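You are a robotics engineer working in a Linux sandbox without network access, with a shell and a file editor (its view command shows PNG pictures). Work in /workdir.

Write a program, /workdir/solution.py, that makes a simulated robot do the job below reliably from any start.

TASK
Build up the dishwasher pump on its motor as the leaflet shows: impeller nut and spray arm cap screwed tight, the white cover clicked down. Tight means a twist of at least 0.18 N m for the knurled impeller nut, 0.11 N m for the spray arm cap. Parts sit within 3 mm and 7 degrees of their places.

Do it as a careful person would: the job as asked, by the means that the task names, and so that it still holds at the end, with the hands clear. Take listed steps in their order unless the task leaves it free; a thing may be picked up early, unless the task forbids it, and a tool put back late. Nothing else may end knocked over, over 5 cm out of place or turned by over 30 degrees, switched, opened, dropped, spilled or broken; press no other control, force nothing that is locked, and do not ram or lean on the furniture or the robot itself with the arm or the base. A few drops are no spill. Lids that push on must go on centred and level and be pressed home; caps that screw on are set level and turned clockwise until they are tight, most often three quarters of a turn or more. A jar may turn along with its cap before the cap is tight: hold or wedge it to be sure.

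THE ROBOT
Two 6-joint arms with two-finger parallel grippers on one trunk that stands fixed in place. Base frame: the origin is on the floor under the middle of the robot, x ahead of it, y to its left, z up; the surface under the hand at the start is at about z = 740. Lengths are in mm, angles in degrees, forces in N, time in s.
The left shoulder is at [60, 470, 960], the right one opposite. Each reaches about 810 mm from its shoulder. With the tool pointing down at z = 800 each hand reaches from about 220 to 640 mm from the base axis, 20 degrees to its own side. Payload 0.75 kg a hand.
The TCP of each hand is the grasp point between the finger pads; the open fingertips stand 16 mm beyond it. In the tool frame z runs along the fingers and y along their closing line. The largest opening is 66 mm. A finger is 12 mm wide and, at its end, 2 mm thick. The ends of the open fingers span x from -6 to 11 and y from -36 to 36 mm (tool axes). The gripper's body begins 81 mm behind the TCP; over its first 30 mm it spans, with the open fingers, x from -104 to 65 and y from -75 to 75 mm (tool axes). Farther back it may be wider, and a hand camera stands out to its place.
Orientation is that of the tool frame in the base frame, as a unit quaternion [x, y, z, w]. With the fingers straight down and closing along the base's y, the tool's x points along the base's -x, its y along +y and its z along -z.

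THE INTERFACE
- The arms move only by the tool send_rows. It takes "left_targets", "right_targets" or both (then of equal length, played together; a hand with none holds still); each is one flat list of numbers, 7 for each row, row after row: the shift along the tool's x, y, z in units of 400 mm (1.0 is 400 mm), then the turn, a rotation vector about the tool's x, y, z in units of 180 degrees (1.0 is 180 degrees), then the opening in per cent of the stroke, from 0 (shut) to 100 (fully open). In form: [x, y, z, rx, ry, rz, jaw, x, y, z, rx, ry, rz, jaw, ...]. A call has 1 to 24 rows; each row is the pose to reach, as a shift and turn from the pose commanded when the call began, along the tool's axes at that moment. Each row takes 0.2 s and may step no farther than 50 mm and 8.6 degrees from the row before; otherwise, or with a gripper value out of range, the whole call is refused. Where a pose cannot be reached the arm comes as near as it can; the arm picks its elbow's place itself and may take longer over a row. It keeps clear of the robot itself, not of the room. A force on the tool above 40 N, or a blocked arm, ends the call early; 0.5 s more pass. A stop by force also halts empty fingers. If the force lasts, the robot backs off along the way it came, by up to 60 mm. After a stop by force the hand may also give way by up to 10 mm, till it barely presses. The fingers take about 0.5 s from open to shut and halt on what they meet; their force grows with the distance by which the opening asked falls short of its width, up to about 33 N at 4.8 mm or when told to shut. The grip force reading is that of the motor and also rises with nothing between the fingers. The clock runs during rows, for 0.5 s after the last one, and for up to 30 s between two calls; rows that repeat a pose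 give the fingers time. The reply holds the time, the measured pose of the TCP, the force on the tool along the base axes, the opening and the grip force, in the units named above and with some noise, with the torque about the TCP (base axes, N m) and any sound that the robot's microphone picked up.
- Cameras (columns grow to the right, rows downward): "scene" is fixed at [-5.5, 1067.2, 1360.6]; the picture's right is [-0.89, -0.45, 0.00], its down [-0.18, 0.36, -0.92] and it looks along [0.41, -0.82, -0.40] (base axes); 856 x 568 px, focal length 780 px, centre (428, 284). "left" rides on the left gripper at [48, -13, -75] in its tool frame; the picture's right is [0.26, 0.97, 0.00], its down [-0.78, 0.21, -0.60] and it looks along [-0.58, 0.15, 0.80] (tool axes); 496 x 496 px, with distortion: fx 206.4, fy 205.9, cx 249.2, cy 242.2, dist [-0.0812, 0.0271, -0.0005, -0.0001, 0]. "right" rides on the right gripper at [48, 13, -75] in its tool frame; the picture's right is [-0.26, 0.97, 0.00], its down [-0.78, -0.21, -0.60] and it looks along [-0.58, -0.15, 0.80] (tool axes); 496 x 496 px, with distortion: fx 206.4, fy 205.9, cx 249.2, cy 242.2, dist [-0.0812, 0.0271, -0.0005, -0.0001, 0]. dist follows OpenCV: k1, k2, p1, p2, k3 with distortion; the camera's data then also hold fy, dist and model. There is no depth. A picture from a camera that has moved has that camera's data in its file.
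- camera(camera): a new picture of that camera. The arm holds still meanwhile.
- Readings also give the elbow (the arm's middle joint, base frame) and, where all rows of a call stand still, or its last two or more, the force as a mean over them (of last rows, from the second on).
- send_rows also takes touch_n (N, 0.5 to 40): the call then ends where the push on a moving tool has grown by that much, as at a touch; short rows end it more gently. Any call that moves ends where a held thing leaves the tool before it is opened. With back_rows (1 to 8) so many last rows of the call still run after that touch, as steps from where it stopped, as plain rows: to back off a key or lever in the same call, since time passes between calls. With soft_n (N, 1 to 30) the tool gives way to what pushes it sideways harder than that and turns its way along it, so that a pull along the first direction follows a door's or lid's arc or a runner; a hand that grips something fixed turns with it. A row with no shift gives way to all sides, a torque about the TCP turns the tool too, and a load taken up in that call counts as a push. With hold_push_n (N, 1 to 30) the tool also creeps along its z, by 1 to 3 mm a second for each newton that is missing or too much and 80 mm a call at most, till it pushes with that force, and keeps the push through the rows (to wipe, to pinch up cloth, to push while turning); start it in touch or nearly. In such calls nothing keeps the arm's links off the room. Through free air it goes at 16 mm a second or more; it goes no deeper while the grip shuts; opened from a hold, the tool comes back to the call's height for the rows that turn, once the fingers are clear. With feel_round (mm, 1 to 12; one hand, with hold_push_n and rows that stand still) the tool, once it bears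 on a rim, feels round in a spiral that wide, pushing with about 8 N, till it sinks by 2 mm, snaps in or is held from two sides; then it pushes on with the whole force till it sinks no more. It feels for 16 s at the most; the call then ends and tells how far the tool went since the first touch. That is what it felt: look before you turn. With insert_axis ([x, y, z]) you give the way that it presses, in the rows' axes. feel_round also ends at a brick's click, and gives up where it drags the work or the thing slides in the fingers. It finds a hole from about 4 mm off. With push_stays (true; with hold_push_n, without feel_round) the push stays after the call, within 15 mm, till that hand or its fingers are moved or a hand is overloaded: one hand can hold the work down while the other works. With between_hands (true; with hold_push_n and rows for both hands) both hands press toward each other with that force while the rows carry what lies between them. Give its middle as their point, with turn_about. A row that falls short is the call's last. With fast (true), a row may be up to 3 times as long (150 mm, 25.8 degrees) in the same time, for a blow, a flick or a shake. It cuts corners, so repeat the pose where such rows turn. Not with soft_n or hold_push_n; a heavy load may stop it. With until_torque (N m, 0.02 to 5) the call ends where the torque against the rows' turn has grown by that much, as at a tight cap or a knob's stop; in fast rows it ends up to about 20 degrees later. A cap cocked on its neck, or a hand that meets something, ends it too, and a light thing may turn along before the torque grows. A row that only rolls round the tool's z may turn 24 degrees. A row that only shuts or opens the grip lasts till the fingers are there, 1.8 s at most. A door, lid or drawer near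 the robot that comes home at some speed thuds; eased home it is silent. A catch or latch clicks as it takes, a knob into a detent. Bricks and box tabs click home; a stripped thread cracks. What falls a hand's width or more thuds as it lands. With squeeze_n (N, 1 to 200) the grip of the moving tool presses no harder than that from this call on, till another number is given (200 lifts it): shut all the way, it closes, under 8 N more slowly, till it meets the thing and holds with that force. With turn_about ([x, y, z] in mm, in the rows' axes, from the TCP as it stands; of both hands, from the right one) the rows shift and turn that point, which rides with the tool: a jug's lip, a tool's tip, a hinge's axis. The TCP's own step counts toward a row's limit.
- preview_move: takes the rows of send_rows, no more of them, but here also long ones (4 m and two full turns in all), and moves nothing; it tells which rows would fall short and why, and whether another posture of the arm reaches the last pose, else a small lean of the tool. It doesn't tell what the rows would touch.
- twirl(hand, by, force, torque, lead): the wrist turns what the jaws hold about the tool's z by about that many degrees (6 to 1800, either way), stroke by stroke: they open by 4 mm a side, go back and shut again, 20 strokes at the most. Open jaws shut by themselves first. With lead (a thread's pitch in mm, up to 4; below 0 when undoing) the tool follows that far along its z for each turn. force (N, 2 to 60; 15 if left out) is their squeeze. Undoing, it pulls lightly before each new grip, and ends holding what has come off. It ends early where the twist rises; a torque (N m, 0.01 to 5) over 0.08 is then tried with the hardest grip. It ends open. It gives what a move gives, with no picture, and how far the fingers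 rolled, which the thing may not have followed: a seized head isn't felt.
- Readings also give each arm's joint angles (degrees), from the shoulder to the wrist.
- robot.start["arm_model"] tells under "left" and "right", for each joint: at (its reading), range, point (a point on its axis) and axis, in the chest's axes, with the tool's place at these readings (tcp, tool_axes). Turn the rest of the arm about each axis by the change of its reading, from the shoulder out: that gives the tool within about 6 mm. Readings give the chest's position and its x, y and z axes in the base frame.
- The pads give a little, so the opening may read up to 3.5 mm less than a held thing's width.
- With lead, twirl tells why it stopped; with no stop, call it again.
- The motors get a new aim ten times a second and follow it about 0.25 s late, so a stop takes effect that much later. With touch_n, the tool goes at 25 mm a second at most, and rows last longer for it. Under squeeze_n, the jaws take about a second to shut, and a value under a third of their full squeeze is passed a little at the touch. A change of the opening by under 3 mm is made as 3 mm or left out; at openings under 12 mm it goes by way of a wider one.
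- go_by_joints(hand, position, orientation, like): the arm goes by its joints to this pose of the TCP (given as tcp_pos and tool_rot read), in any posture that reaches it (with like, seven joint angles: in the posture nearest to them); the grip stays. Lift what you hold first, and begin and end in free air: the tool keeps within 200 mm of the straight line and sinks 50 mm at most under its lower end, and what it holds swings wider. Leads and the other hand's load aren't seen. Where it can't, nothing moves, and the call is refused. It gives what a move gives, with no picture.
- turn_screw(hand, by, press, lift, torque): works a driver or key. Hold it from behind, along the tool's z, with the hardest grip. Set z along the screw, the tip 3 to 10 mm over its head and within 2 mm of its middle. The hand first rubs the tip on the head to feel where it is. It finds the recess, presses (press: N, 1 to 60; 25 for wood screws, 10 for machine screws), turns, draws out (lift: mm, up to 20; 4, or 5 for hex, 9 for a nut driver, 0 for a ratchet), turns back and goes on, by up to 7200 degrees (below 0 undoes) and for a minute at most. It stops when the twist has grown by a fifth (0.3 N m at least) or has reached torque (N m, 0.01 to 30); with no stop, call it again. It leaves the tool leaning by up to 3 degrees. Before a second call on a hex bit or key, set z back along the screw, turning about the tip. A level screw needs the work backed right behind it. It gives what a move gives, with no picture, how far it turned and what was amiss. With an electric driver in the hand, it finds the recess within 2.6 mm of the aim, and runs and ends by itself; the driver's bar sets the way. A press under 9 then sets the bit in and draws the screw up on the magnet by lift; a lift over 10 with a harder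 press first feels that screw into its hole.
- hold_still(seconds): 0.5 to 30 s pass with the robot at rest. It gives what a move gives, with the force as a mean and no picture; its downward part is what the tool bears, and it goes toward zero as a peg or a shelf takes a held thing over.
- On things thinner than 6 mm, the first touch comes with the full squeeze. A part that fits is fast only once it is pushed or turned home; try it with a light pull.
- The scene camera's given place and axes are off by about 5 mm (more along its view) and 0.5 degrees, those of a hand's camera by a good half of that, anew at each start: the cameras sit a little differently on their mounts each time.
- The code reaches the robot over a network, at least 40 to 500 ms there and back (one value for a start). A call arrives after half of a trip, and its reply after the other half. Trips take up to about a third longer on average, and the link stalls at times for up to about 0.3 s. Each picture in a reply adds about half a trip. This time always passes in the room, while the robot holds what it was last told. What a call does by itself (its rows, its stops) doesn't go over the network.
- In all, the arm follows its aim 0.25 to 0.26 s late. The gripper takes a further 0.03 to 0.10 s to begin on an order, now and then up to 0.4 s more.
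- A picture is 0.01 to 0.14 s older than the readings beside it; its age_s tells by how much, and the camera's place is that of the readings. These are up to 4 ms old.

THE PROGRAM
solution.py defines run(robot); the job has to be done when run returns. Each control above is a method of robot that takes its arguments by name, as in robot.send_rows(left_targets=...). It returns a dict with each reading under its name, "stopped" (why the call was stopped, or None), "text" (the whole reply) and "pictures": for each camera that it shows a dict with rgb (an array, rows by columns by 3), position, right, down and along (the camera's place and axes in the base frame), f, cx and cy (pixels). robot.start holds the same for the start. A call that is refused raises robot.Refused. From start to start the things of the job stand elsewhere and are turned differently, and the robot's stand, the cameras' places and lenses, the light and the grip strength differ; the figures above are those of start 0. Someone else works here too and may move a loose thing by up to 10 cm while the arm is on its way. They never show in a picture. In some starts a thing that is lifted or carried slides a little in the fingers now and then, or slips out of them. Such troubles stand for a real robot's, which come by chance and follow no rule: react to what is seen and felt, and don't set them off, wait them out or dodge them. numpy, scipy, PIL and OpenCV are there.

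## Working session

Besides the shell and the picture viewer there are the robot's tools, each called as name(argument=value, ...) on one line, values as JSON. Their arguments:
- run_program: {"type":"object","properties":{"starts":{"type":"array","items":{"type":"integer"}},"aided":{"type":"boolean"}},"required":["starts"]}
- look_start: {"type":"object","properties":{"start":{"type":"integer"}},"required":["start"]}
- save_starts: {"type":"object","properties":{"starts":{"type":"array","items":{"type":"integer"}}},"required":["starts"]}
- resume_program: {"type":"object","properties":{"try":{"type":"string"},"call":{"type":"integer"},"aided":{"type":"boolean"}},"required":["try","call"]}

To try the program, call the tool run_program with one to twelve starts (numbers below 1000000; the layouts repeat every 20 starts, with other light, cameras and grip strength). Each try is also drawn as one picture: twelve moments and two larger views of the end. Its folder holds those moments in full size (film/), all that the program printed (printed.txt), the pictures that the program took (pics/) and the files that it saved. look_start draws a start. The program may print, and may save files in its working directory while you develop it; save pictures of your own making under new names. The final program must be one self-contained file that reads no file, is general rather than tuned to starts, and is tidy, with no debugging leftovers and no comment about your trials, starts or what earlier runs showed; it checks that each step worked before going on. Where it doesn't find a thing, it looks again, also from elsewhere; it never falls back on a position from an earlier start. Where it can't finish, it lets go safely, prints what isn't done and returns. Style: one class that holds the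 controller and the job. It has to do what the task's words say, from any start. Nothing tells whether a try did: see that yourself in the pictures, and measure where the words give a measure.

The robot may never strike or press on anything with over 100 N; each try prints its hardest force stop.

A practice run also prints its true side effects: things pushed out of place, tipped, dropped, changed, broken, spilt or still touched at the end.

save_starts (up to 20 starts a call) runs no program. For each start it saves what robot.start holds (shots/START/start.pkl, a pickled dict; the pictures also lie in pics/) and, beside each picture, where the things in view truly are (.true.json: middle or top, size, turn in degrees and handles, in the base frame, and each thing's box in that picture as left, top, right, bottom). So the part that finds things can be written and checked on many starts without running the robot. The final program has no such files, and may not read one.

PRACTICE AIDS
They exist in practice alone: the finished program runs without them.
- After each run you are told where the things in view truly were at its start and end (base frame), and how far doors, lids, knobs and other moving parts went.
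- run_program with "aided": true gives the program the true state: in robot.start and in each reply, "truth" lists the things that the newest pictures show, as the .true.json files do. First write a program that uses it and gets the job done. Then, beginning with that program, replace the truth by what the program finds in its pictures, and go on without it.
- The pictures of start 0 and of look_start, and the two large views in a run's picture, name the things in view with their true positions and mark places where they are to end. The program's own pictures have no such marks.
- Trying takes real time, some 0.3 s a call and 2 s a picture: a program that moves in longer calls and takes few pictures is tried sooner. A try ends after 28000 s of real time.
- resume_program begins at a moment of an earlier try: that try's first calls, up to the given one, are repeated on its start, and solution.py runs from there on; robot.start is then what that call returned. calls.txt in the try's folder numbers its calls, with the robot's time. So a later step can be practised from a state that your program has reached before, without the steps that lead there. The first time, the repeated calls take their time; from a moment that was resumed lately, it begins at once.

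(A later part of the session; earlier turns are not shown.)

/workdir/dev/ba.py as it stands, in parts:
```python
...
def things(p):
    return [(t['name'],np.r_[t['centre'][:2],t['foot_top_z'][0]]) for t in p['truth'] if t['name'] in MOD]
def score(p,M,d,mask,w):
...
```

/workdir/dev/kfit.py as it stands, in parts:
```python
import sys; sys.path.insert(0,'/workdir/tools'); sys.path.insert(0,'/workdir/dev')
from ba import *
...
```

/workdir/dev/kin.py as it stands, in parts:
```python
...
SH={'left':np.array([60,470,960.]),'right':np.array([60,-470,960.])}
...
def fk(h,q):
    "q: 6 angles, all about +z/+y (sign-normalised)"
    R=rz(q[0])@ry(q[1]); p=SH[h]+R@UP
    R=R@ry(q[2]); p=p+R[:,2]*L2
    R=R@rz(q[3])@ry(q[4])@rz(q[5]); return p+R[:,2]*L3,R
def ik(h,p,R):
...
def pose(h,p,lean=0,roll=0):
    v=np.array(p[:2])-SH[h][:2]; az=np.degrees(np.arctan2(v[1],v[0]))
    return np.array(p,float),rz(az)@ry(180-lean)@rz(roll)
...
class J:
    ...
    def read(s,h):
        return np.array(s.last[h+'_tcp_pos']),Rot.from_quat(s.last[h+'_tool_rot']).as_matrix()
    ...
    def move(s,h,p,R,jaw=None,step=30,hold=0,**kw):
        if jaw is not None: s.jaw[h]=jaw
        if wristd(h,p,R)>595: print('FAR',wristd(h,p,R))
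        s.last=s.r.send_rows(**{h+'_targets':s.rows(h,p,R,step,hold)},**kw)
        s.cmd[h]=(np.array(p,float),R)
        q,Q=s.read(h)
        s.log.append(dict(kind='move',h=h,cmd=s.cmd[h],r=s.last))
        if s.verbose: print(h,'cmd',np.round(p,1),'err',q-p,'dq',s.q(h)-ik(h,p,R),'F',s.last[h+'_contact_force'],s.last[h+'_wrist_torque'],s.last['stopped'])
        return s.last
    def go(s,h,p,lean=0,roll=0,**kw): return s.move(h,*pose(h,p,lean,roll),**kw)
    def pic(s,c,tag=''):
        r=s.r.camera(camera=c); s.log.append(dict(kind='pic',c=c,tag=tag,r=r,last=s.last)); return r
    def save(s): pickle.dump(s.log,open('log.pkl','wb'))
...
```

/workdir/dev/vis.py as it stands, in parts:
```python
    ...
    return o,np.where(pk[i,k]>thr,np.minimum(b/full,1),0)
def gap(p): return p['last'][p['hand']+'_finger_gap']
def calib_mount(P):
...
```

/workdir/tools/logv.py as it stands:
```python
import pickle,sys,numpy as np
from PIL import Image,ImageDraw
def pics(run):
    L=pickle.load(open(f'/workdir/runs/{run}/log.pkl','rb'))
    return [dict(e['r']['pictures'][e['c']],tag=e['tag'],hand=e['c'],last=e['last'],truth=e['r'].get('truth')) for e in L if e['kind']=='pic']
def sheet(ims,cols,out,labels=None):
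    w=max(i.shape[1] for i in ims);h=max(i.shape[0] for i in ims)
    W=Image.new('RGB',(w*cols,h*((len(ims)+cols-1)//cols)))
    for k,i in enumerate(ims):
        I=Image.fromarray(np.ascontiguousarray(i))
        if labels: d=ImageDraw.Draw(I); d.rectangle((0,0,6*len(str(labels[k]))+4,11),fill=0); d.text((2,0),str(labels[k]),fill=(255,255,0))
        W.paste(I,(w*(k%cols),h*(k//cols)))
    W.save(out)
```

View /workdir/tmp/a.png

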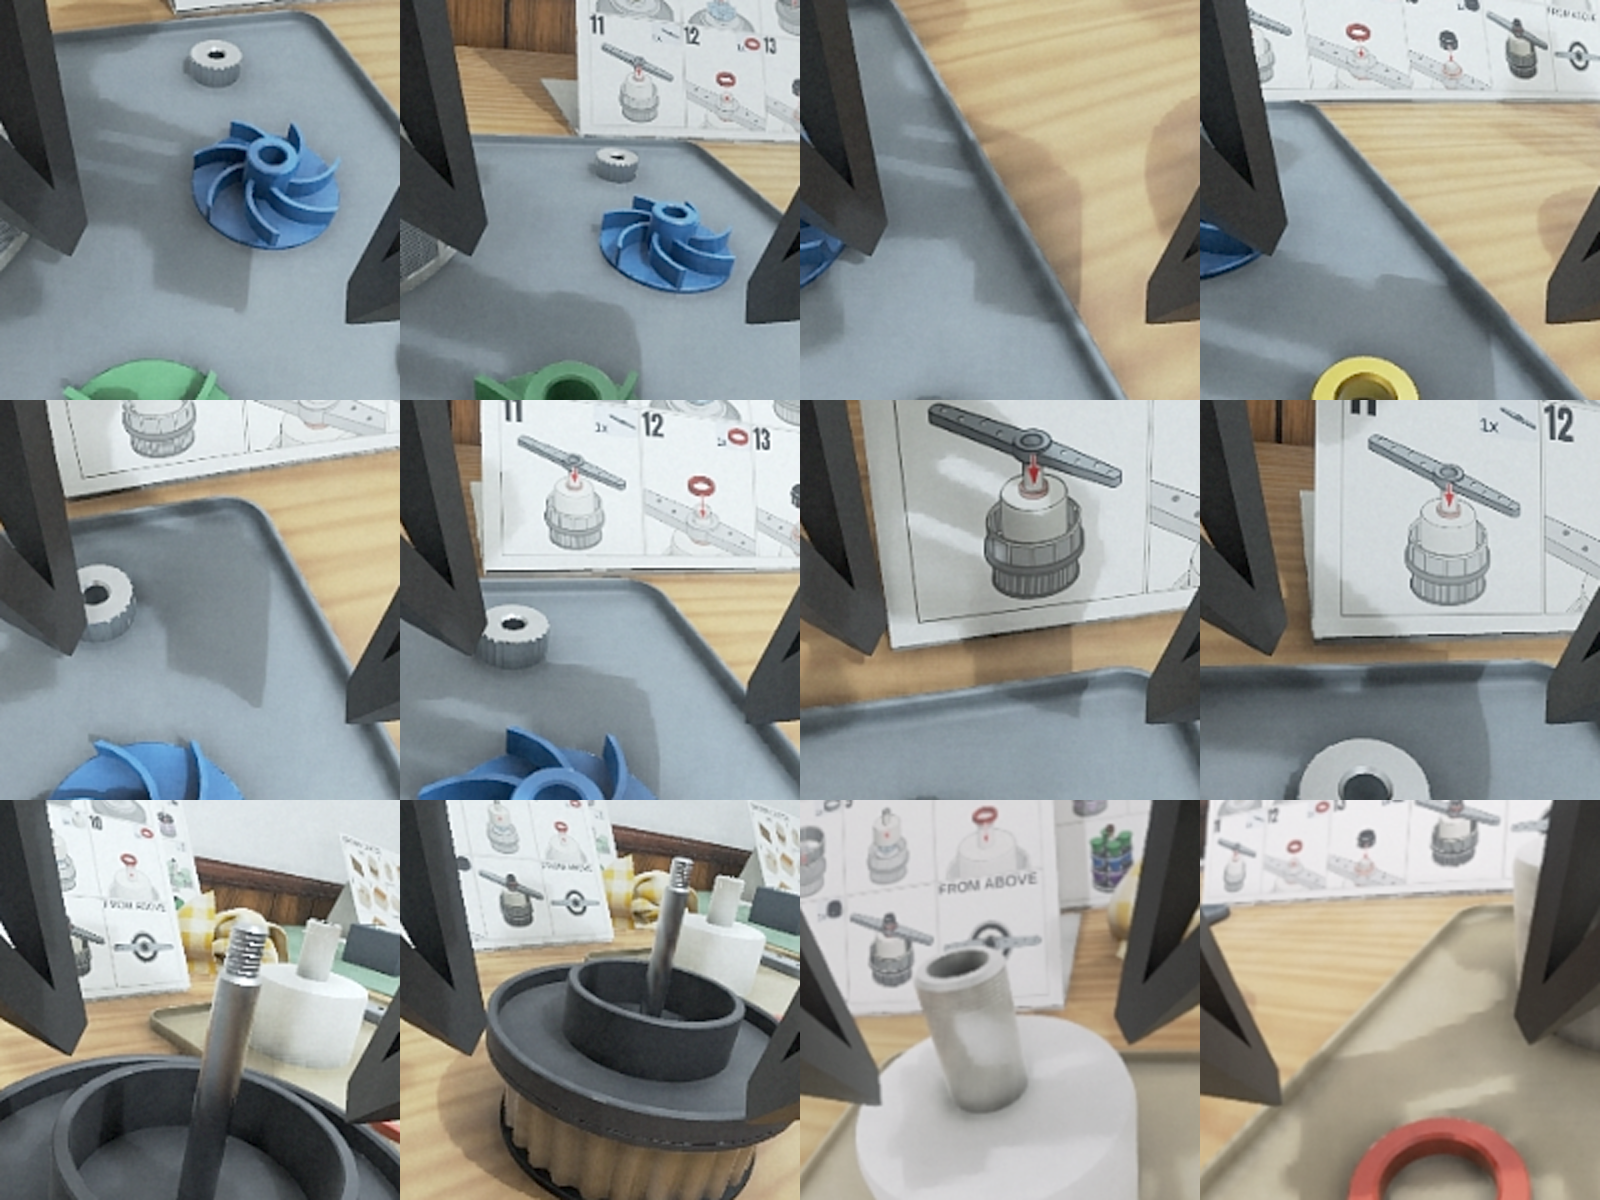

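```bash
cd /workdir; cat > dev/ex.py <<'E'
import sys; sys.path.insert(0,'/workdir/dev')
from kin import *
TH={'left':np.array([.6,.2,-.3,-2.1,-1.1,1.2,-5,2.7,0,-.2,.4]),'right':np.array([-1.1,-.8,-.3,4,-.4,1.6,-.4,-3.2,1.7,-.2,.9])}
Z=np.array([0,0,1.])
def rv(v): return Rot.from_rotvec(v,degrees=True).as_matrix()
def fkt(h,q,th):
    p,R=fk(h,q+th[:6]); B=rv([th[9],th[10],0]); return SH[h]+th[6:9]+B@(p-SH[h]),B@R
def ikt(h,p,R,th):
    B=rv([th[9],th[10],0]); return ik(h,SH[h]+B.T@(p-SH[h]-th[6:9]),B.T@R)-th[:6]
class X(J):
    def __init__(s,robot):
        super().__init__(robot); s.th=TH; s.verbose=False
        s.lag={h:np.array([[.18,.55,.35,.2,.15,.2],[-.18,-1.7,-.4,-.2,-.15,-.2]]) for h in TH}
    def tp(s,h): return fkt(h,s.q(h),s.th[h])
    def sync(s,h):
        p,R=s.read(h); s.last=s.r.go_by_joints(hand=h,position=list(p),orientation=list(Rot.from_matrix(R).as_quat())); s.cmd[h]=(p,R)
    def send(s,h,poses,jaw=None,**kw):
        if jaw is not None: s.jaw[h]=jaw
        for k in range(0,len(poses),24):
            p0,R0=s.cmd[h]; rows=[]
            for p,R in poses[k:k+24]: rows+=list(R0.T@(p-p0)/400)+list(Rot.from_matrix(R0.T@R).as_rotvec(degrees=True)/180)+[s.jaw[h]]
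            s.last=s.r.send_rows(**{h+'_targets':rows},**kw); s.cmd[h]=(p,R); s.log.append(dict(kind='move',h=h,cmd=s.cmd[h],r=s.last))
            if s.last['stopped']: print('STOP',s.last['stopped']); break
            t=s.last['text']
            for w in('heard','click','thud','crack','sound'):
                if w in t: i=t.index(w); print('SND',t[max(0,i-40):i+80].replace('\n','|')); break
        return s.last
    def line(s,h,p,R,step=20,jaw=None,hold=1,**kw):
        p0,R0=s.tp(h); q0=s.q(h); cur=ik(h,*s.cmd[h])-q0; w=Rot.from_matrix(R0.T@R).as_rotvec(degrees=True); L=s.lag[h]
        n=max(1,int(np.ceil(max(np.linalg.norm(p-p0)/step,np.linalg.norm(w)/5.5)))); out=[]; qp=q0
        for k in range(1,n+1):
            q=ikt(h,p0+(p-p0)*k/n,R0@rv(w*k/n),s.th[h]); dq=q-qp
            g=np.clip(np.abs(dq)/.06,0,1); cur=cur+g*(np.where(dq>0,np.maximum(cur,L[0]),np.minimum(cur,L[1]))-cur); qp=q
            out.append(fk(h,q+cur))
        full=[];a=s.cmd[h]
        for b in out:
            w=Rot.from_matrix(a[1].T@b[1]).as_rotvec(degrees=True); m=int(max(np.linalg.norm(b[0]-a[0])/45,np.linalg.norm(w)/8))+1
            full+=[(a[0]+(b[0]-a[0])*i/m,a[1]@rv(w*i/m)) for i in range(1,m+1)]; a=b
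        s.send(h,full+[full[-1]]*hold,jaw,**kw)
    def to(s,h,p,R,tol=.8,n=3,**kw):
        s.line(h,p,R,**kw)
        for i in range(n):
            e=p-s.tp(h)[0]
            if np.hypot(*e[:2])<tol and abs(e[2])<2*tol: break
            s.line(h,p,R)
        return s.tp(h)[0]-p
    def grip(s,h,jaw,hold=1,**kw): s.send(h,[s.cmd[h]]*hold,jaw,**kw)
    def T(s,name,k=0): return [t for t in s.last['truth'] if name in t['name']][k]
    def foot(s,name,k=0):
        t=s.T(name,k); return np.r_[t['centre'][:2],t['foot_top_z'][0]]
    def st(s,name,k=0):
        t=s.T(name,k); return f"{name[:6]} {t['centre'][:2]} z{t['foot_top_z']} tilt{t['tilt']} yaw{t['yaw']}"
    def info(s,h,*names):
        r=s.last; print(' ',s.tp(h)[0].round(1),'gap',r[h+'_finger_gap'],r[h+'_grasp_force'],'F',r[h+'_contact_force'],*[s.st(n) for n in names])
E
cat > solution.py <<'E'
import sys; sys.path.insert(0,'/workdir/dev')
from ex import *
def pick(j,h,name,dia,tip,k=0):
    f=j.foot(name,k); R=pose(h,f)[1]; g=f+Z*(tip+16.5)-R[:,0]*3
    j.line(h,np.r_[j.tp(h)[0][:2],max(j.tp(h)[0][2],920)],j.tp(h)[1],30)
    j.line(h,np.r_[g[:2],920],R,35,jaw=min(100,(dia+18)/.66)); j.to(h,g+Z*25,R); e=j.to(h,g,R,step=8)
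    j.grip(h,0,squeeze_n=15); print(name,'err',e); j.info(h,name)
    j.line(h,g+Z*40,R,10); j.info(h,name); j.pic(h,name+' held'); return R
def place(j,h,name,top,depth):
    m=j.foot('motor'); R=pose(h,m)[1]; p=j.tp(h)[0]; off=p[2]-j.foot(name)[2]
    j.line(h,np.r_[p[:2],top+off+35],j.tp(h)[1],30); j.line(h,np.r_[m[:2]-R[:2,0]*3,top+off+30],R,30); j.pic(h,name+' over'); j.info(h,name)
    D=[]
    for dz in(18,10,5,2):
        D.append(j.tp(h)[0]-j.foot(name)); t=np.r_[m[:2],top+dz]+np.mean(D,0); j.to(h,t,R,n=1,step=8)
    j.pic(h,name+' near'); j.info(h,name,'motor')
    for dz in depth:
        j.line(h,t-Z*(2+dz),R,3); j.info(h,name)
    j.grip(h,min(100,(j.last[h+'_finger_gap']+12)/.66),3); j.info(h,name,'motor'); j.pic(h,name+' released')
    j.line(h,j.tp(h)[0]+Z*50,R)
def run(robot):
    j=X(robot); h='left'
    j.go('right',[300,-420,1000],20)
    print(j.last['text'])
    try:
      for name,dia,tip,depth in (('seal',28,1.5,(6,14)),('green',19,17,(6,14,25)),('plate',34,5,(6,14)),('washer',22,1.5,(6,14)),('blue',19,13,(6,14)),('nut',26,3,(3,6,12))):
        pick(j,h,name,dia,tip); place(j,h,name,863,depth)
    finally: j.save()
E
```

```text
(no output)
```

run_program(starts=[8], aided=true)

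```text
start 8: the program ran to its end; ended at 516 s after 260 calls; force stops 10, the hardest at 70 N; side effects: none; picture: runs/009_start8/film.png
truly, at the start (base frame, mm): dishwasher pump motor middle [372.0, 11.0, 801.0], turned -97.0 degrees; shaft seal middle [321.0, 179.0, 748.0], turned -92.0 degrees; green drain impeller middle [391.0, 270.0, 758.0], turned -63.0 degrees; pump plate middle [366.0, 398.0, 750.0], turned -50.0 degrees; brass washer middle [391.0, 177.0, 748.0], turned -92.0 degrees; blue wash impeller middle [476.0, 205.0, 754.0], turned -92.0 degrees; mesh filter middle [510.0, 354.0, 766.0], turned -92.0 degrees; red bearing ring middle [373.0, -165.0, 748.0], turned -91.0 degrees; red bearing ring middle [322.0, -278.0, 748.0], turned 25.0 degrees; spray arm middle [399.0, -351.0, 753.0], turned -1.0 degrees; knurled impeller nut middle [556.0, 203.0, 750.0], turned -92.0 degrees; pump cover middle [482.0, -208.0, 795.0], turned -91.0 degrees; spray arm cap middle [292.0, -204.0, 757.0], turned -91.0 degrees; spray arm tray middle [401.0, -266.0, 746.0], turned -91.0 degrees; wide pump tray middle [439.0, 291.0, 746.0], turned -92.0 degrees; pump leaflet middle [720.0, -2.0, 873.0], turned -90.0 degrees
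truly, at the end (base frame, mm): dishwasher pump motor middle [371.0, 15.0, 801.0], turned -95.0 degrees; green drain impeller middle [371.0, 15.0, 810.0], turned -107.0 degrees; pump plate middle [371.0, 16.0, 816.0], turned -109.0 degrees; brass washer middle [394.0, 188.0, 748.0], turned -91.0 degrees; blue wash impeller middle [492.0, 241.0, 754.0], turned -86.0 degrees; mesh filter middle [512.0, 366.0, 766.0], turned -91.0 degrees; red bearing ring middle [373.0, -165.0, 748.0], turned -91.0 degrees; red bearing ring middle [322.0, -278.0, 748.0], turned 25.0 degrees; spray arm middle [399.0, -351.0, 753.0], turned -1.0 degrees; knurled impeller nut middle [559.0, 215.0, 750.0], turned -91.0 degrees; pump cover middle [482.0, -208.0, 795.0], turned -91.0 degrees; spray arm cap middle [292.0, -204.0, 757.0], turned -91.0 degrees; spray arm tray middle [401.0, -266.0, 746.0], turned -91.0 degrees; ginger tin middle [385.0, -735.0, 778.0], turned -95.0 degrees; nutmeg tin middle [465.0, -735.0, 778.0], turned -84.0 degrees
F [0.4, -0.3, 2.2] washer [371.0, 15.0] z[740.0, 863.0] tilt0 yaw-95.0 motor [371.0, 15.0] z[740.0, 863.0] tilt0 yaw-95.0
STOP stopped in row 15 (left hand): the force on the tool passed its limit at 65 N (the readings are from after the stop); the commanded pose is now the measured one
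STOP stopped in row 5 (left hand): the force on the tool passed its limit at 57 N (the readings are from after the stop); the commanded pose is now the measured one
STOP stopped in row 7 (left hand): the force on the tool passed its limit at 55 N (the readings are from after the stop); the commanded pose is now the measured one
blue err [-12.08  34.19  -4.99]
  [468.6 235.1 770.8] gap 0.0 24.3 F [-4.4, 2.5, 0.8] blue [492.0, 241.0] z[744.0, 764.0] tilt0 yaw-86.0
  [441.9 145.6 987.7] gap 0.0 24.5 F [-3.6, 2.5, -1.0] blue [492.0, 241.0] z[744.0, 764.0] tilt0 yaw-86.0
  [ 411.   162.8 1091. ] gap 0.0 24.1 F [-4.3, 4.2, -2.8] blue [492.0, 241.0] z[744.0, 764.0] tilt0 yaw-86.0
  [ 283.7  262.5 1324. ] gap 0.0 24.6 F [-3.5, 1.3, -5.6] blue [492.0, 241.0] z[744.0, 764.0] tilt0 yaw-86.0 motor [371.0, 15.0] z[740.0, 863.0] tilt0 yaw-95.0
  [ 46.   41.5 958.5] gap 0.0 24.3 F [-0.1, 1.8, 1.7] blue [492.0, 241.0] z[744.0, 764.0] tilt0 yaw-86.0
  [  -1.8  246.  1281.9] gap 0.0 23.8 F [0.2, 0.0, -1.2] blue [492.0, 241.0] z[744.0, 764.0] tilt0 yaw-86.0
  [  -1.8  246.  1282.3] gap 12.0 0.0 F [0.1, 0.7, -1.3] blue [492.0, 241.0] z[744.0, 764.0] tilt0 yaw-86.0 motor [371.0, 15.0] z[740.0, 863.0] tilt0 yaw-95.0
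nut err [-681.48   75.11  114.07]
  [-119.7  289.   878. ] gap 0.0 18.8 F [-0.5, 0.0, -1.5] nut [559.0, 215.0] z[744.0, 756.0] tilt0 yaw-91.0
  [-119.8  289.   878.2] gap 0.0 18.3 F [0.4, -0.4, -1.6] nut [559.0, 215.0] z[744.0, 756.0] tilt0 yaw-91.0
  [ 254.   278.7 1593.2] gap 0.0 18.8 F [1.2, 1.4, -0.8] nut [559.0, 215.0] z[744.0, 756.0] tilt0 yaw-91.0
  [ 158.1  860.9 1570.3] gap 0.0 19.2 F [1.0, 2.6, 2.3] nut [559.0, 215.0] z[744.0, 756.0] tilt0 yaw-91.0 motor [371.0, 15.0] z[740.0, 863.0] tilt0 yaw-95.0
  [ -29.1  904.4 1546.7] gap 0.0 18.3 F [0.1, -1.3, -4.1] nut [559.0, 215.0] z[744.0, 756.0] tilt0 yaw-91.0
  [  42.9  825.3 1635.5] gap 0.0 18.7 F [-0.2, -1.8, -3.1] nut [559.0, 215.0] z[744.0, 756.0] tilt0 yaw-91.0
  [ 148.9  623.7 1743.2] gap 0.0 18.9 F [1.9, -2.3, -1.7] nut [559.0, 215.0] z[744.0, 756.0] tilt0 yaw-91.0
  [ 154.2  632.6 1740.7] gap 12.0 0.1 F [0.4, -0.7, -1.9] nut [559.0, 215.0] z[744.0, 756.0] tilt0 yaw-91.0 motor [371.0, 15.0] z[740.0, 863.0] tilt0 yaw-95.0
```

```bash
cd /workdir; head -c 6500 runs/009_start8/printed.txt
```

```text
clock: 2.8
left_tcp_pos: [371.0, 193.9, 1012.4]
left_tool_rot: [0.0, 1.0, 0.005, -0.004]
left_contact_force: [-0.2, 0.1, 0.5]
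left_wrist_torque: [-0.03, -0.03, -0.01]
left_finger_gap: 65.9
left_grasp_force: 0.1
left_joint angles: [41.6, 11.9, 0.0, 83.7, 0.0, 85.2, 41.6]
left_elbow: [150.1, 390.1, 1240.9]
right_tcp_pos: [299.7, -418.7, 998.6]
right_tool_rot: [-0.101, 0.98, 0.022, 0.168]
right_contact_force: [2.1, 1.2, 1.6]
right_wrist_torque: [-0.03, 0.06, -0.02]
right_finger_gap: 65.9
right_grasp_force: 0.0
right_joint angles: [11.6, -33.6, 0.0, 134.3, 0.7, 59.8, -0.5]
right_elbow: [-54.1, -493.0, 1242.8]
right joints allow a turn about the tool's z of: [170.0, -170.0]
chest position: [0.1, 0.1, 960.0]
chest axes: [[1.0, 0.0, 0.0], [0.0, 1.0, 0.0], [0.0, 0.0, 1.0]]
seal err [-0.    0.51 -0.27]
  [323.5 178.2 759.9] gap 25.3 12.7 F [0.5, -0.3, 0.0] seal [323.0, 180.0] z[744.0, 753.0] tilt0 yaw-92.0
  [323.3 176.4 804.2] gap 25.3 12.6 F [0.0, 1.2, -2.7] seal [322.0, 178.0] z[789.0, 798.0] tilt0 yaw-92.0
  [372.2   7.4 908.4] gap 25.3 13.0 F [-4.1, 6.4, -0.8] seal [371.0, 10.0] z[893.0, 903.0] tilt1 yaw-100.0
  [373.8   7.9 876.5] gap 25.3 12.3 F [-0.5, 2.2, -0.2] seal [372.0, 10.0] z[862.0, 871.0] tilt0 yaw-100.0 motor [372.0, 11.0] z[740.0, 863.0] tilt0 yaw-97.0
  [374.    8.4 873.1] gap 25.6 14.6 F [0.9, -1.5, 1.3] seal [373.0, 11.0] z[858.0, 867.0] tilt0 yaw-100.0
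  [373.4   9.2 862.4] gap 26.6 17.4 F [0.9, -1.5, 1.4] seal [372.0, 11.0] z[847.0, 857.0] tilt0 yaw-99.0
  [372.5   9.  858.4] gap 38.6 0.0 F [0.2, -2.8, 1.7] seal [372.0, 11.0] z[786.0, 795.0] tilt0 yaw-99.0 motor [372.0, 11.0] z[740.0, 863.0] tilt0 yaw-97.0
green err [-0.2   0.13 -0.08]
  [394.2 268.4 777.5] gap 19.2 13.6 F [-2.2, 0.5, -0.1] green [392.0, 270.0] z[744.0, 773.0] tilt0 yaw-63.0
  [394.5 267.6 820.1] gap 19.2 13.2 F [0.2, 0.7, -2.0] green [392.0, 270.0] z[787.0, 816.0] tilt0 yaw-64.0
  [377.    8.2 926.9] gap 19.2 14.1 F [-4.1, 5.3, -1.3] green [375.0, 12.0] z[893.0, 923.0] tilt1 yaw-88.0
  [373.9   8.2 892.3] gap 19.2 14.7 F [3.9, -5.1, 0.4] green [371.0, 12.0] z[859.0, 888.0] tilt0 yaw-89.0 motor [372.0, 11.0] z[740.0, 863.0] tilt0 yaw-97.0
  [374.5   8.6 887.9] gap 19.2 14.2 F [-0.9, 0.3, 1.4] green [372.0, 12.0] z[854.0, 884.0] tilt1 yaw-89.0
  [374.5   7.1 884.4] gap 19.2 13.6 F [2.2, -4.6, 0.3] green [372.0, 10.0] z[851.0, 881.0] tilt1 yaw-88.0
  [373.7   7.8 868.6] gap 19.2 14.6 F [2.3, -2.0, 2.0] green [371.0, 11.0] z[834.0, 866.0] tilt2 yaw-89.0
  [372.6   9.3 865. ] gap 31.2 0.1 F [-3.6, 5.5, -0.1] green [372.0, 11.0] z[795.0, 824.0] tilt0 yaw-89.0 motor [372.0, 11.0] z[740.0, 863.0] tilt0 yaw-97.0
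plate err [-0.08  0.46 -0.8 ]
  [368.4 397.8 764.4] gap 33.0 13.5 F [0.8, -0.5, 4.9] plate [367.0, 399.0] z[744.0, 757.0] tilt0 yaw-50.0
  [368.7 397.4 808.2] gap 33.0 13.2 F [-0.2, 0.4, -3.5] plate [367.0, 398.0] z[787.0, 802.0] tilt1 yaw-50.0
  [375.2  10.1 916.1] gap 33.0 13.3 F [-3.5, 6.3, -1.7] plate [373.0, 13.0] z[895.0, 910.0] tilt1 yaw-93.0
  [374.4   7.6 886.4] gap 33.0 13.6 F [1.2, -2.8, 2.3] plate [373.0, 10.0] z[866.0, 880.0] tilt1 yaw-92.0 motor [372.0, 11.0] z[740.0, 863.0] tilt0 yaw-97.0
  [373.8   9.7 873.3] gap 33.0 13.5 F [0.8, -1.2, 1.0] plate [372.0, 13.0] z[853.0, 867.0] tilt0 yaw-93.0
  [373.3  10.  863.7] gap 33.0 13.0 F [3.9, -5.4, -0.3] plate [372.0, 13.0] z[844.0, 857.0] tilt0 yaw-93.0
  [373.3   9.8 864.1] gap 45.0 0.1 F [-1.4, 2.2, -0.2] plate [371.0, 11.0] z[810.0, 823.0] tilt0 yaw-95.0 motor [372.0, 11.0] z[740.0, 863.0] tilt0 yaw-97.0
STOP stopped in row 8 (left hand): the force on the tool passed its limit at 57 N (the readings are from after the stop); the commanded pose is now the measured one
STOP stopped in row 4 (left hand): the force on the tool passed its limit at 47 N (the readings are from after the stop); the commanded pose is now the measured one
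STOP stopped in row 4 (left hand): the force on the tool passed its limit at 47 N (the readings are from after the stop); the commanded pose is now the measured one
STOP stopped in row 2 (left hand): the force on the tool passed its limit at 49 N (the readings are from after the stop); the commanded pose is now the measured one
STOP stopped in row 5 (left hand): the force on the tool passed its limit at 58 N (the readings are from after the stop); the commanded pose is now the measured one
STOP stopped in row 6 (left hand): the force on the tool passed its limit at 40 N (the readings are from after the stop); the commanded pose is now the measured one
STOP stopped in row 4 (left hand): the force on the tool passed its limit at 70 N (the readings are from after the stop); the commanded pose is now the measured one
washer err [-0.03  4.6  69.95]
  [372.2  12.  828.2] gap 32.8 14.5 F [-1.9, 1.1, 0.0] washer [372.0, 11.0] z[740.0, 863.0] tilt0 yaw-97.0
  [370.5  14.2 828.5] gap 32.6 13.3 F [0.8, -4.3, 15.2] washer [372.0, 11.0] z[740.0, 863.0] tilt0 yaw-97.0
STOP stopped in row 3 (left hand): the held thing left the tool; the commanded pose is now the measured one
  [292.4 123.4 927.6] gap 0.0 24.2 F [2.6, -4.1, -0.1] washer [371.0, 15.0] z[740.0, 863.0] tilt0 yaw-95.0
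  [ 259.3  169.1 1140. ] gap 0.0 24.6 F [1.2, -3.0, 3.2] washer [371.0, 15.0] z[740.0, 863.0] tilt0 yaw-95.0 motor [371.0, 15.0] z[740.0, 863.0] tilt0 yaw-95.0
  [ 260.6  166.7 1138.9] gap 0.0 24.0 F [0.7, -1.8, 2.5] washer [371.0, 15.0] z[740.0, 863.0] tilt0 yaw-95.0
  [ 267.1  164.8 1130. ] gap 0.0 24.0 F [-1.7, 1.3, -0.6] washer [371.0, 15.0] z[740.0, 863.0] tilt0 yaw-95.0
  [ 267.6  165.2 1129.6] gap 12.0 0.1 F [0.4, -0.3, 2.2] washer [371.0, 15.0] z[740.0, 863.0] tilt0 yaw-95.0 motor [371.0, 15.0] z[740.0, 863.0] tilt0 yaw-95.0
STOP stopped in row 15 (left hand): the force on the tool passed its limit at 65 N (the readings are from after the stop); the commanded pose is now the measured one
STOP stopped in row 5 (left hand): the force on the tool passed its limit at 57 N (the readings are from after the stop); the commanded pose is now the measured one
STOP stopped in row 7 (left hand): the force on the tool passed its limit at 55 N (the readings are from after the stop); the commanded pose is now the measured one
blue err [-12.08  34.19  -4.99]
  [468.6 235.1 770.8] gap 0.0 24.3 F [-4.4, 2.5, 0.8] blue [492.0, 241.0] z[744.0, 764.0] tilt0 yaw-86.0
  [441.9 145.6 987.7] gap 0.0 24.5 F [-3.6, 2.5, -1.0] blue [492.0, 241.0] z[744.0, 764.0] tilt0 yaw-86.0
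  [ 411.   162.8 1091. ] gap 0.0 24.1 F [-4.3, 4.2, -2.8] blue [492.0, 241.0] z[744.0, 764.0] t
```

```bash
cd /workdir
python - <<'E'
s=open('/workdir/dev/ex.py').read()
s=s.replace("if s.last['stopped']: print('STOP',s.last['stopped']); break","if s.last['stopped']:\n                print('STOP',s.last['stopped']); s.cmd[h]=s.read(h)\n                if 'limit' in s.last['stopped']: raise RuntimeError\n                break")
s=s.replace("if name in t['name']][k]","if NM[name]==t['name']][k]")
s=s.replace("Z=np.array","NM=dict(motor='dishwasher pump motor',seal='shaft seal',green='green drain impeller',plate='pump plate',washer='brass washer',blue='blue wash impeller',nut='knurled impeller nut',filter='mesh filter',cover='pump cover',ring='red bearing ring',arm='spray arm',cap='spray arm cap')\nZ=np.array")
s=s.replace("    def T(s,name,k=0): return","    def T(s,name,k=0):\n        if not any(NM[name]==t['name'] for t in s.last['truth']): return dict(centre=[0,0,0],foot_top_z=[0,0],tilt=0,yaw=0)\n        return")
s+='''
def pick(j,h,name,dia,tip,k=0,sq=15):
    f=j.foot(name,k); R=pose(h,f)[1]; g=f+Z*(tip+16.5)-R[:,0]*3; assert f[2]>700
    j.line(h,np.r_[j.tp(h)[0][:2],max(j.tp(h)[0][2],920)],j.tp(h)[1],30)
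    j.line(h,np.r_[g[:2],max(920,j.tp(h)[0][2])],R,35,jaw=min(100,(dia+18)/.66)); j.to(h,g+Z*25,R); e=j.to(h,g,R,step=8)
    j.grip(h,0,squeeze_n=sq); print(name,'err',e)
    j.line(h,g+Z*40,R,10); j.info(h,name); j.pic(h,name+' held'); return R
def place(j,h,name,top,depth,release=True,k=0,m=None):
    m=j.foot('motor') if m is None else m; R=pose(h,m)[1]; p=j.tp(h)[0]; off=p[2]-j.foot(name,k)[2]; assert m[2]>700
    j.line(h,np.r_[p[:2],top+off+35],j.tp(h)[1],30); j.line(h,np.r_[m[:2]-R[:2,0]*3,top+off+30],R,30); j.pic(h,name+' over')
    D=[]
    for dz in(18,10,5,2):
        D.append(j.tp(h)[0]-j.foot(name,k)); t=np.r_[m[:2],top+dz]+np.mean(D,0); j.to(h,t,R,n=1,step=8)
    j.pic(h,name+' near')
    for dz in depth:
        j.line(h,t-Z*(2+dz),R,3); j.info(h,name)
    if not release: return
    j.grip(h,min(100,(j.last[h+'_finger_gap']+12)/.66),3); j.info(h,name,'motor'); j.pic(h,name+' released')
    j.line(h,j.tp(h)[0]+Z*50,R)
'''
open('/workdir/dev/ex.py','w').write(s)
E
cat > solution.py <<'E'
import sys; sys.path.insert(0,'/workdir/dev')
from ex import *
def run(robot):
    j=X(robot); h='left'
    j.go('right',[300,-420,1000],20)
    try:
      for name,dia,tip,depth in (('seal',28,1.5,(10,)),('green',19,17,(14,)),('plate',34,5,(14,)),('washer',22,1.5,(10,)),('blue',19,13,(12,))):
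        pick(j,h,name,dia,tip); place(j,h,name,863,depth)
      pick(j,h,'nut',26,3); place(j,h,'nut',863,(2,4,7,10),False)
      for i in range(3):
        j.last=robot.twirl(hand=h,by=360,force=15,torque=.25,lead=1.25); print([l for l in j.last['text'].split('\n') if 'right' not in l and not l.startswith(('chest','left_'))]); j.info(h,'nut','motor','blue'); j.pic(h,'twirl')
    finally: j.save()
E
```

```text
(no output)
```

run_program(starts=[8], aided=true)

```text
start 8: the program ran to its end; ended at 286 s after 156 calls; force stops 0; side effects: washer wash is still touched; washer nut is still touched; picture: runs/010_start8/film.png
truly, at the start (base frame, mm): dishwasher pump motor middle [372.0, 11.0, 801.0], turned -97.0 degrees; shaft seal middle [321.0, 179.0, 748.0], turned -92.0 degrees; green drain impeller middle [391.0, 270.0, 758.0], turned -63.0 degrees; pump plate middle [366.0, 398.0, 750.0], turned -50.0 degrees; brass washer middle [391.0, 177.0, 748.0], turned -92.0 degrees; blue wash impeller middle [476.0, 205.0, 754.0], turned -92.0 degrees; mesh filter middle [510.0, 354.0, 766.0], turned -92.0 degrees; red bearing ring middle [373.0, -165.0, 748.0], turned -91.0 degrees; red bearing ring middle [322.0, -278.0, 748.0], turned 25.0 degrees; spray arm middle [399.0, -351.0, 753.0], turned -1.0 degrees; knurled impeller nut middle [556.0, 203.0, 750.0], turned -92.0 degrees; pump cover middle [482.0, -208.0, 795.0], turned -91.0 degrees; spray arm cap middle [292.0, -204.0, 757.0], turned -91.0 degrees; spray arm tray middle [401.0, -266.0, 746.0], turned -91.0 degrees; wide pump tray middle [439.0, 291.0, 746.0], turned -92.0 degrees; pump leaflet middle [720.0, -2.0, 873.0], turned -90.0 degrees
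truly, at the end (base frame, mm): dishwasher pump motor middle [372.0, 11.0, 801.0], turned -97.0 degrees; pump plate middle [372.0, 11.0, 816.0], turned -91.0 degrees; blue wash impeller middle [372.0, 11.0, 842.0], turned -73.0 degrees; mesh filter middle [510.0, 354.0, 766.0], turned -92.0 degrees; red bearing ring middle [373.0, -165.0, 748.0], turned -91.0 degrees; red bearing ring middle [322.0, -278.0, 748.0], turned 25.0 degrees; spray arm middle [399.0, -351.0, 753.0], turned -1.0 degrees; knurled impeller nut middle [372.0, 11.0, 864.0], turned -166.0 degrees; pump cover middle [482.0, -208.0, 795.0], turned -91.0 degrees; spray arm cap middle [292.0, -204.0, 757.0], turned -91.0 degrees; wide pump tray middle [439.0, 291.0, 746.0], turned -92.0 degrees; spray arm tray middle [401.0, -266.0, 746.0], turned -91.0 degrees; pump leaflet middle [720.0, -2.0, 873.0], turned -90.0 degrees; ginger tin middle [385.0, -735.0, 778.0], turned -95.0 degrees; nutmeg tin middle [465.0, -735.0, 778.0], turned -84.0 degrees
9, -1.0, 0.1] plate [373.0, 10.0] z[849.0, 862.0] tilt0 yaw-91.0
  [375.5   7.6 867.9] gap 45.0 0.1 F [0.7, -0.6, 1.5] plate [372.0, 11.0] z[810.0, 823.0] tilt0 yaw-91.0 motor [372.0, 11.0] z[740.0, 863.0] tilt0 yaw-97.0
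washer err [-0.28 -0.02  0.11]
  [394.6 174.2 802.6] gap 20.8 14.2 F [-0.5, -0.4, -1.7] washer [392.0, 177.0] z[785.0, 793.0] tilt0 yaw-92.0
  [375.8   7.3 872.2] gap 20.8 14.0 F [-0.3, -0.6, 1.5] washer [373.0, 11.0] z[854.0, 863.0] tilt1 yaw-105.0
  [375.6   8.7 871.3] gap 32.8 0.1 F [-3.2, 5.2, -0.4] washer [372.0, 12.0] z[824.0, 832.0] tilt0 yaw-102.0 motor [372.0, 11.0] z[740.0, 863.0] tilt0 yaw-97.0
blue err [-0.17 -2.08  2.02]
  [479.4 202.7 814.8] gap 17.9 14.3 F [0.3, -0.3, -2.3] blue [477.0, 204.0] z[783.0, 803.0] tilt0 yaw-92.0
  [373.7   8.7 876.4] gap 17.8 13.9 F [-3.0, 4.4, 0.0] blue [371.0, 12.0] z[840.0, 869.0] tilt6 yaw-105.0
  [373.7   8.7 876.3] gap 29.8 0.1 F [-0.3, -0.2, 0.1] blue [372.0, 12.0] z[832.0, 852.0] tilt0 yaw-101.0 motor [372.0, 11.0] z[740.0, 863.0] tilt0 yaw-97.0
nut err [0.36 0.08 1.2 ]
  [559.9 198.2 807.3] gap 25.1 13.8 F [4.8, -2.2, -1.4] nut [557.0, 200.0] z[786.0, 799.0] tilt1 yaw-91.0
  [374.1   8.4 881. ] gap 25.0 13.9 F [-2.2, 1.7, 5.9] nut [372.0, 11.0] z[859.0, 871.0] tilt0 yaw-119.0
  [374.2   8.1 880.9] gap 25.0 13.2 F [-7.0, 10.1, 2.8] nut [372.0, 11.0] z[859.0, 871.0] tilt0 yaw-119.0
  [374.8   7.  880.8] gap 25.3 14.1 F [-3.1, 3.0, 0.4] nut [372.0, 11.0] z[859.0, 871.0] tilt0 yaw-119.0
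  [375.8   5.8 879.7] gap 25.3 14.2 F [0.0, -1.6, 6.5] nut [372.0, 11.0] z[859.0, 871.0] tilt0 yaw-119.0
['clock: 238.2', 'fingers rolled: 153.0', 'strokes: 5', 'stopped: the arm has no room for the strokes']
  [369.8  12.7 859.6] gap 23.0 15.4 F [-1.6, 0.9, 0.4] nut [372.0, 11.0] z[859.0, 871.0] tilt0 yaw110.0 motor [372.0, 11.0] z[740.0, 863.0] tilt0 yaw-97.0 blue [372.0, 11.0] z[832.0, 852.0] tilt0 yaw-127.0
['clock: 283.1', 'fingers rolled: 286.0', 'strokes: 3', 'stopped: the grip shut on nothing']
  [367.3  18.4 856.9] gap 38.6 14.2 F [-3.4, 5.3, -1.8] nut [372.0, 11.0] z[858.0, 870.0] tilt0 yaw-166.0 motor [372.0, 11.0] z[740.0, 863.0] tilt0 yaw-97.0 blue [372.0, 11.0] z[831.0, 853.0] tilt1 yaw-73.0
['clock: 285.6', 'fingers rolled: 0.0', 'strokes: 0', 'stopped: the jaws are shut, and hold nothing']
  [367.4  18.4 856.9] gap 38.6 14.3 F [-3.2, 5.2, -2.3] nut [372.0, 11.0] z[858.0, 870.0] tilt0 yaw-166.0 motor [372.0, 11.0] z[740.0, 863.0] tilt0 yaw-97.0 blue [372.0, 11.0] z[831.0, 853.0] tilt1 yaw-73.0
```

```bash
cd /workdir; tail -16 runs/010_start8/calls.txt | cut -c1-150; python - <<'E'
import sys; sys.path.insert(0,'/workdir/tools');sys.path.insert(0,'/workdir/dev')
from logv import *; import cv2
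P=pics('010_start8')
ims=[];L=[]
for p in P:
    if 'near' in p['tag'] or 'over' in p['tag']:
        im=p['rgb'][::-1,::-1]; c=im[190:450,116:376]; c=cv2.resize(c,(390,390),interpolation=cv2.INTER_CUBIC); ims.append(c);L.append(p['tag'])
sheet(ims,4,'/workdir/tmp/a.png',L)
E
```

```text
141 189.7 s send_rows
142 190.7 s send_rows
143 191.8 s send_rows
144 193.1 s send_rows
145 194.1 s send_rows
146 194.3 s camera
147 195.7 s send_rows
148 196.8 s send_rows
149 198.1 s send_rows
150 199.6 s send_rows
151 238.2 s twirl
152 238.4 s camera
153 283.1 s twirl
154 283.2 s camera
155 285.6 s twirl
156 285.7 s camera
```

View /workdir/tmp/a.png

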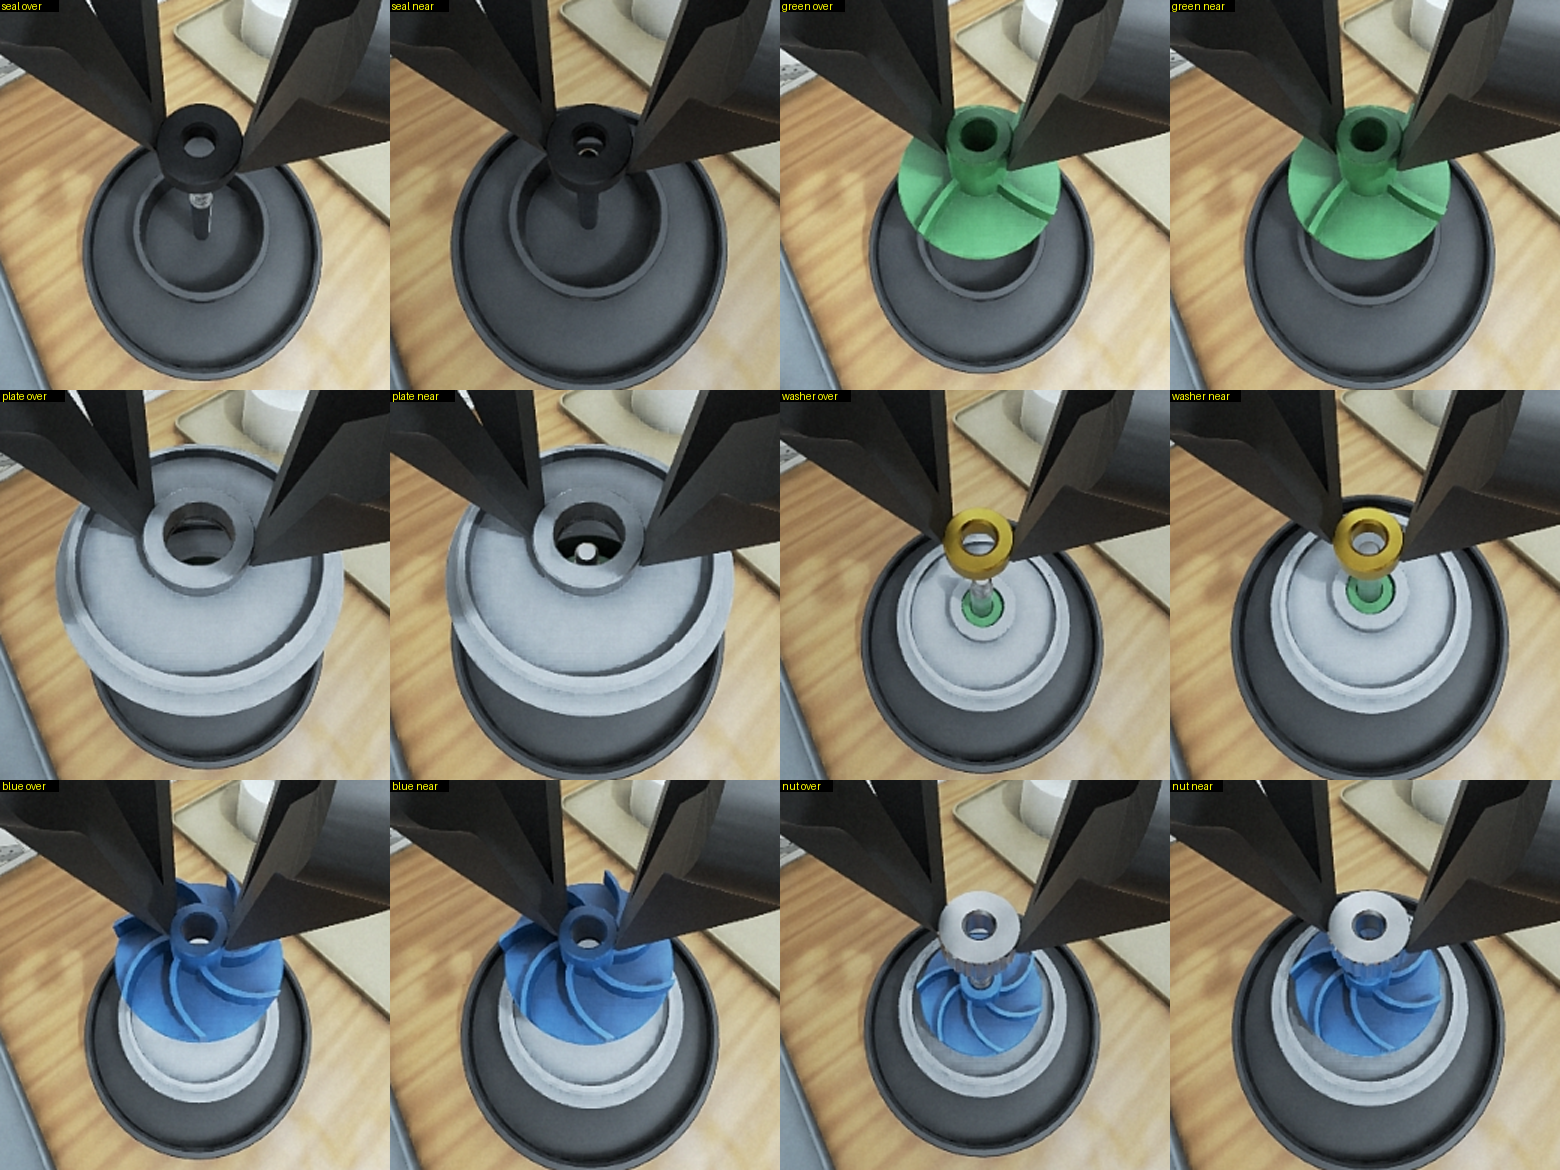

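```bash
cd /workdir; cat >> dev/ex.py <<'E'
def extra(r): return [l for l in r['text'].split('\n') if not l.startswith(('chest','left','right','clock','truth'))]
def spin(j,h,c,r0,r1,dz=0,jaw=None,step=15,ex=0,**kw):
    R0=pose(h,c)[1]; n=max(1,int(np.ceil(abs(r1-r0)/step))); cur=ik(h,*j.cmd[h])-j.q(h); cur[3:]=0; out=[]
    for k in range(1,n+1):
        R=R0@rz(r0+(r1-r0)*k/n); p=c+Z*dz*k/n-R[:,0]*ex; out.append(fk(h,ikt(h,p,R,j.th[h])+cur))
    j.send(h,out,jaw,**kw)
E
cat > solution.py <<'E'
import sys; sys.path.insert(0,'/workdir/dev')
from ex import *
def run(robot):
    j=X(robot); h='left'; j.jaw[h]=0; j.sync(h); j.info(h,'nut')
    try:
      j.grip(h,55,3); j.info(h,'nut'); m=j.foot('motor'); R0=pose(h,m)[1]
      j.line(h,j.tp(h)[0]+Z*15,R0); r=0
      for i in range(9):
        c=np.r_[m[:2],j.foot('nut')[2]+19.5]
        spin(j,h,j.tp(h)[0],r,-130,step=8); j.to(h,c,R0@rz(-130),step=5); j.grip(h,0,squeeze_n=20); j.info(h,'nut')
        spin(j,h,c,-130,130,-1,step=8,until_torque=.25); print(j.last[h+'_wrist_torque'],j.q(h)[5].round(),extra(j.last)); j.info(h,'nut','blue','motor'); r=j.q(h)[5]
        st=j.last['stopped']
        j.grip(h,60,3); j.line(h,j.tp(h)[0]+Z*4,j.tp(h)[1])
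        if st: break
    finally: j.save()
E
```

```text
(no output)
```

resume_program(try="010_start8", call=147, aided=true)

```text
start 8: the program crashed; ended at 232 s after 16 calls; force stops 1, the hardest at 47 N; side effects: washer wash is still touched; picture: runs/011_start8/film.png
truly, at the start (base frame, mm): dishwasher pump motor middle [372.0, 11.0, 801.0], turned -97.0 degrees; shaft seal middle [321.0, 179.0, 748.0], turned -92.0 degrees; green drain impeller middle [391.0, 270.0, 758.0], turned -63.0 degrees; pump plate middle [366.0, 398.0, 750.0], turned -50.0 degrees; brass washer middle [391.0, 177.0, 748.0], turned -92.0 degrees; blue wash impeller middle [476.0, 205.0, 754.0], turned -92.0 degrees; mesh filter middle [510.0, 354.0, 766.0], turned -92.0 degrees; red bearing ring middle [373.0, -165.0, 748.0], turned -91.0 degrees; red bearing ring middle [322.0, -278.0, 748.0], turned 25.0 degrees; spray arm middle [399.0, -351.0, 753.0], turned -1.0 degrees; knurled impeller nut middle [556.0, 203.0, 750.0], turned -92.0 degrees; pump cover middle [482.0, -208.0, 795.0], turned -91.0 degrees; spray arm cap middle [292.0, -204.0, 757.0], turned -91.0 degrees; spray arm tray middle [401.0, -266.0, 746.0], turned -91.0 degrees; wide pump tray middle [439.0, 291.0, 746.0], turned -92.0 degrees; pump leaflet middle [720.0, -2.0, 873.0], turned -90.0 degrees
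truly, at the end (base frame, mm): dishwasher pump motor middle [372.0, 11.0, 801.0], turned -97.0 degrees; shaft seal middle [372.0, 11.0, 790.0], turned -96.0 degrees; green drain impeller middle [372.0, 11.0, 809.0], turned -86.0 degrees; pump plate middle [372.0, 11.0, 816.0], turned -91.0 degrees; brass washer middle [372.0, 11.0, 828.0], turned -99.0 degrees; blue wash impeller middle [372.0, 11.0, 842.0], turned -100.0 degrees; mesh filter middle [510.0, 354.0, 766.0], turned -92.0 degrees; red bearing ring middle [373.0, -165.0, 748.0], turned -91.0 degrees; red bearing ring middle [322.0, -278.0, 748.0], turned 25.0 degrees; spray arm middle [399.0, -351.0, 753.0], turned -1.0 degrees; knurled impeller nut middle [380.0, -49.0, 799.0], turned 0.0 degrees; pump cover middle [482.0, -208.0, 795.0], turned -91.0 degrees; spray arm cap middle [292.0, -204.0, 757.0], turned -91.0 degrees; spray arm tray middle [401.0, -266.0, 746.0], turned -91.0 degrees; wide pump tray middle [439.0, 291.0, 746.0], turned -92.0 degrees; pump leaflet middle [720.0, -2.0, 873.0], turned -90.0 degrees
  [374.1   8.2 881.4] gap 25.0 14.1 F [0.8, -0.1, 9.7] nut [372.0, 11.0] z[859.0, 871.0] tilt0 yaw-119.0
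  [373.5   9.  877. ] gap 36.0 0.1 F [-0.5, -0.1, 1.1] nut [372.0, 11.0] z[859.0, 871.0] tilt0 yaw-119.0
  [371.3  10.3 879.4] gap 24.3 18.2 F [-0.2, 0.9, -0.3] nut [372.0, 11.0] z[860.0, 872.0] tilt0 yaw-119.0
[0.08, 0.01, -0.01] 129.0 []
  [373.1   6.5 883.5] gap 24.3 18.2 F [2.2, -4.0, 0.1] nut [372.0, 6.0] z[864.0, 877.0] tilt2 yaw-18.0 blue [372.0, 12.0] z[832.0, 852.0] tilt0 yaw-101.0 motor [372.0, 11.0] z[740.0, 863.0] tilt0 yaw-97.0
STOP stopped in row 14 (left hand): the force on the tool passed its limit at 47 N (the readings are from after the stop); the commanded pose is now the measured one
Traceback (most recent call last):
  File "solution.py", line 10, in run
    spin(j,h,j.tp(h)[0],r,-130,step=8); j.to(h,c,R0@rz(-130),step=5); j.grip(h,0,squeeze_n=20); j.info(h,'nut')
                                        ~~~~^^^^^^^^^^^^^^^^^^^^^^^^
  File "/workdir/dev/ex.py", line 45, in to
    s.line(h,p,R,**kw)
    ~~~~~~^^^^^^^^^^^^
  File "/workdir/dev/ex.py", line 43, in line
    s.send(h,full+[full[-1]]*hold,jaw,**kw)
    ~~~~~~^^^^^^^^^^^^^^^^^^^^^^^^^^^^^^^^^
  File "/workdir/dev/ex.py", line 26, in send
    if 'limit' in s.last['stopped']: raise RuntimeError
                                     ^^^^^^^^^^^^^^^^^^
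RuntimeError
```

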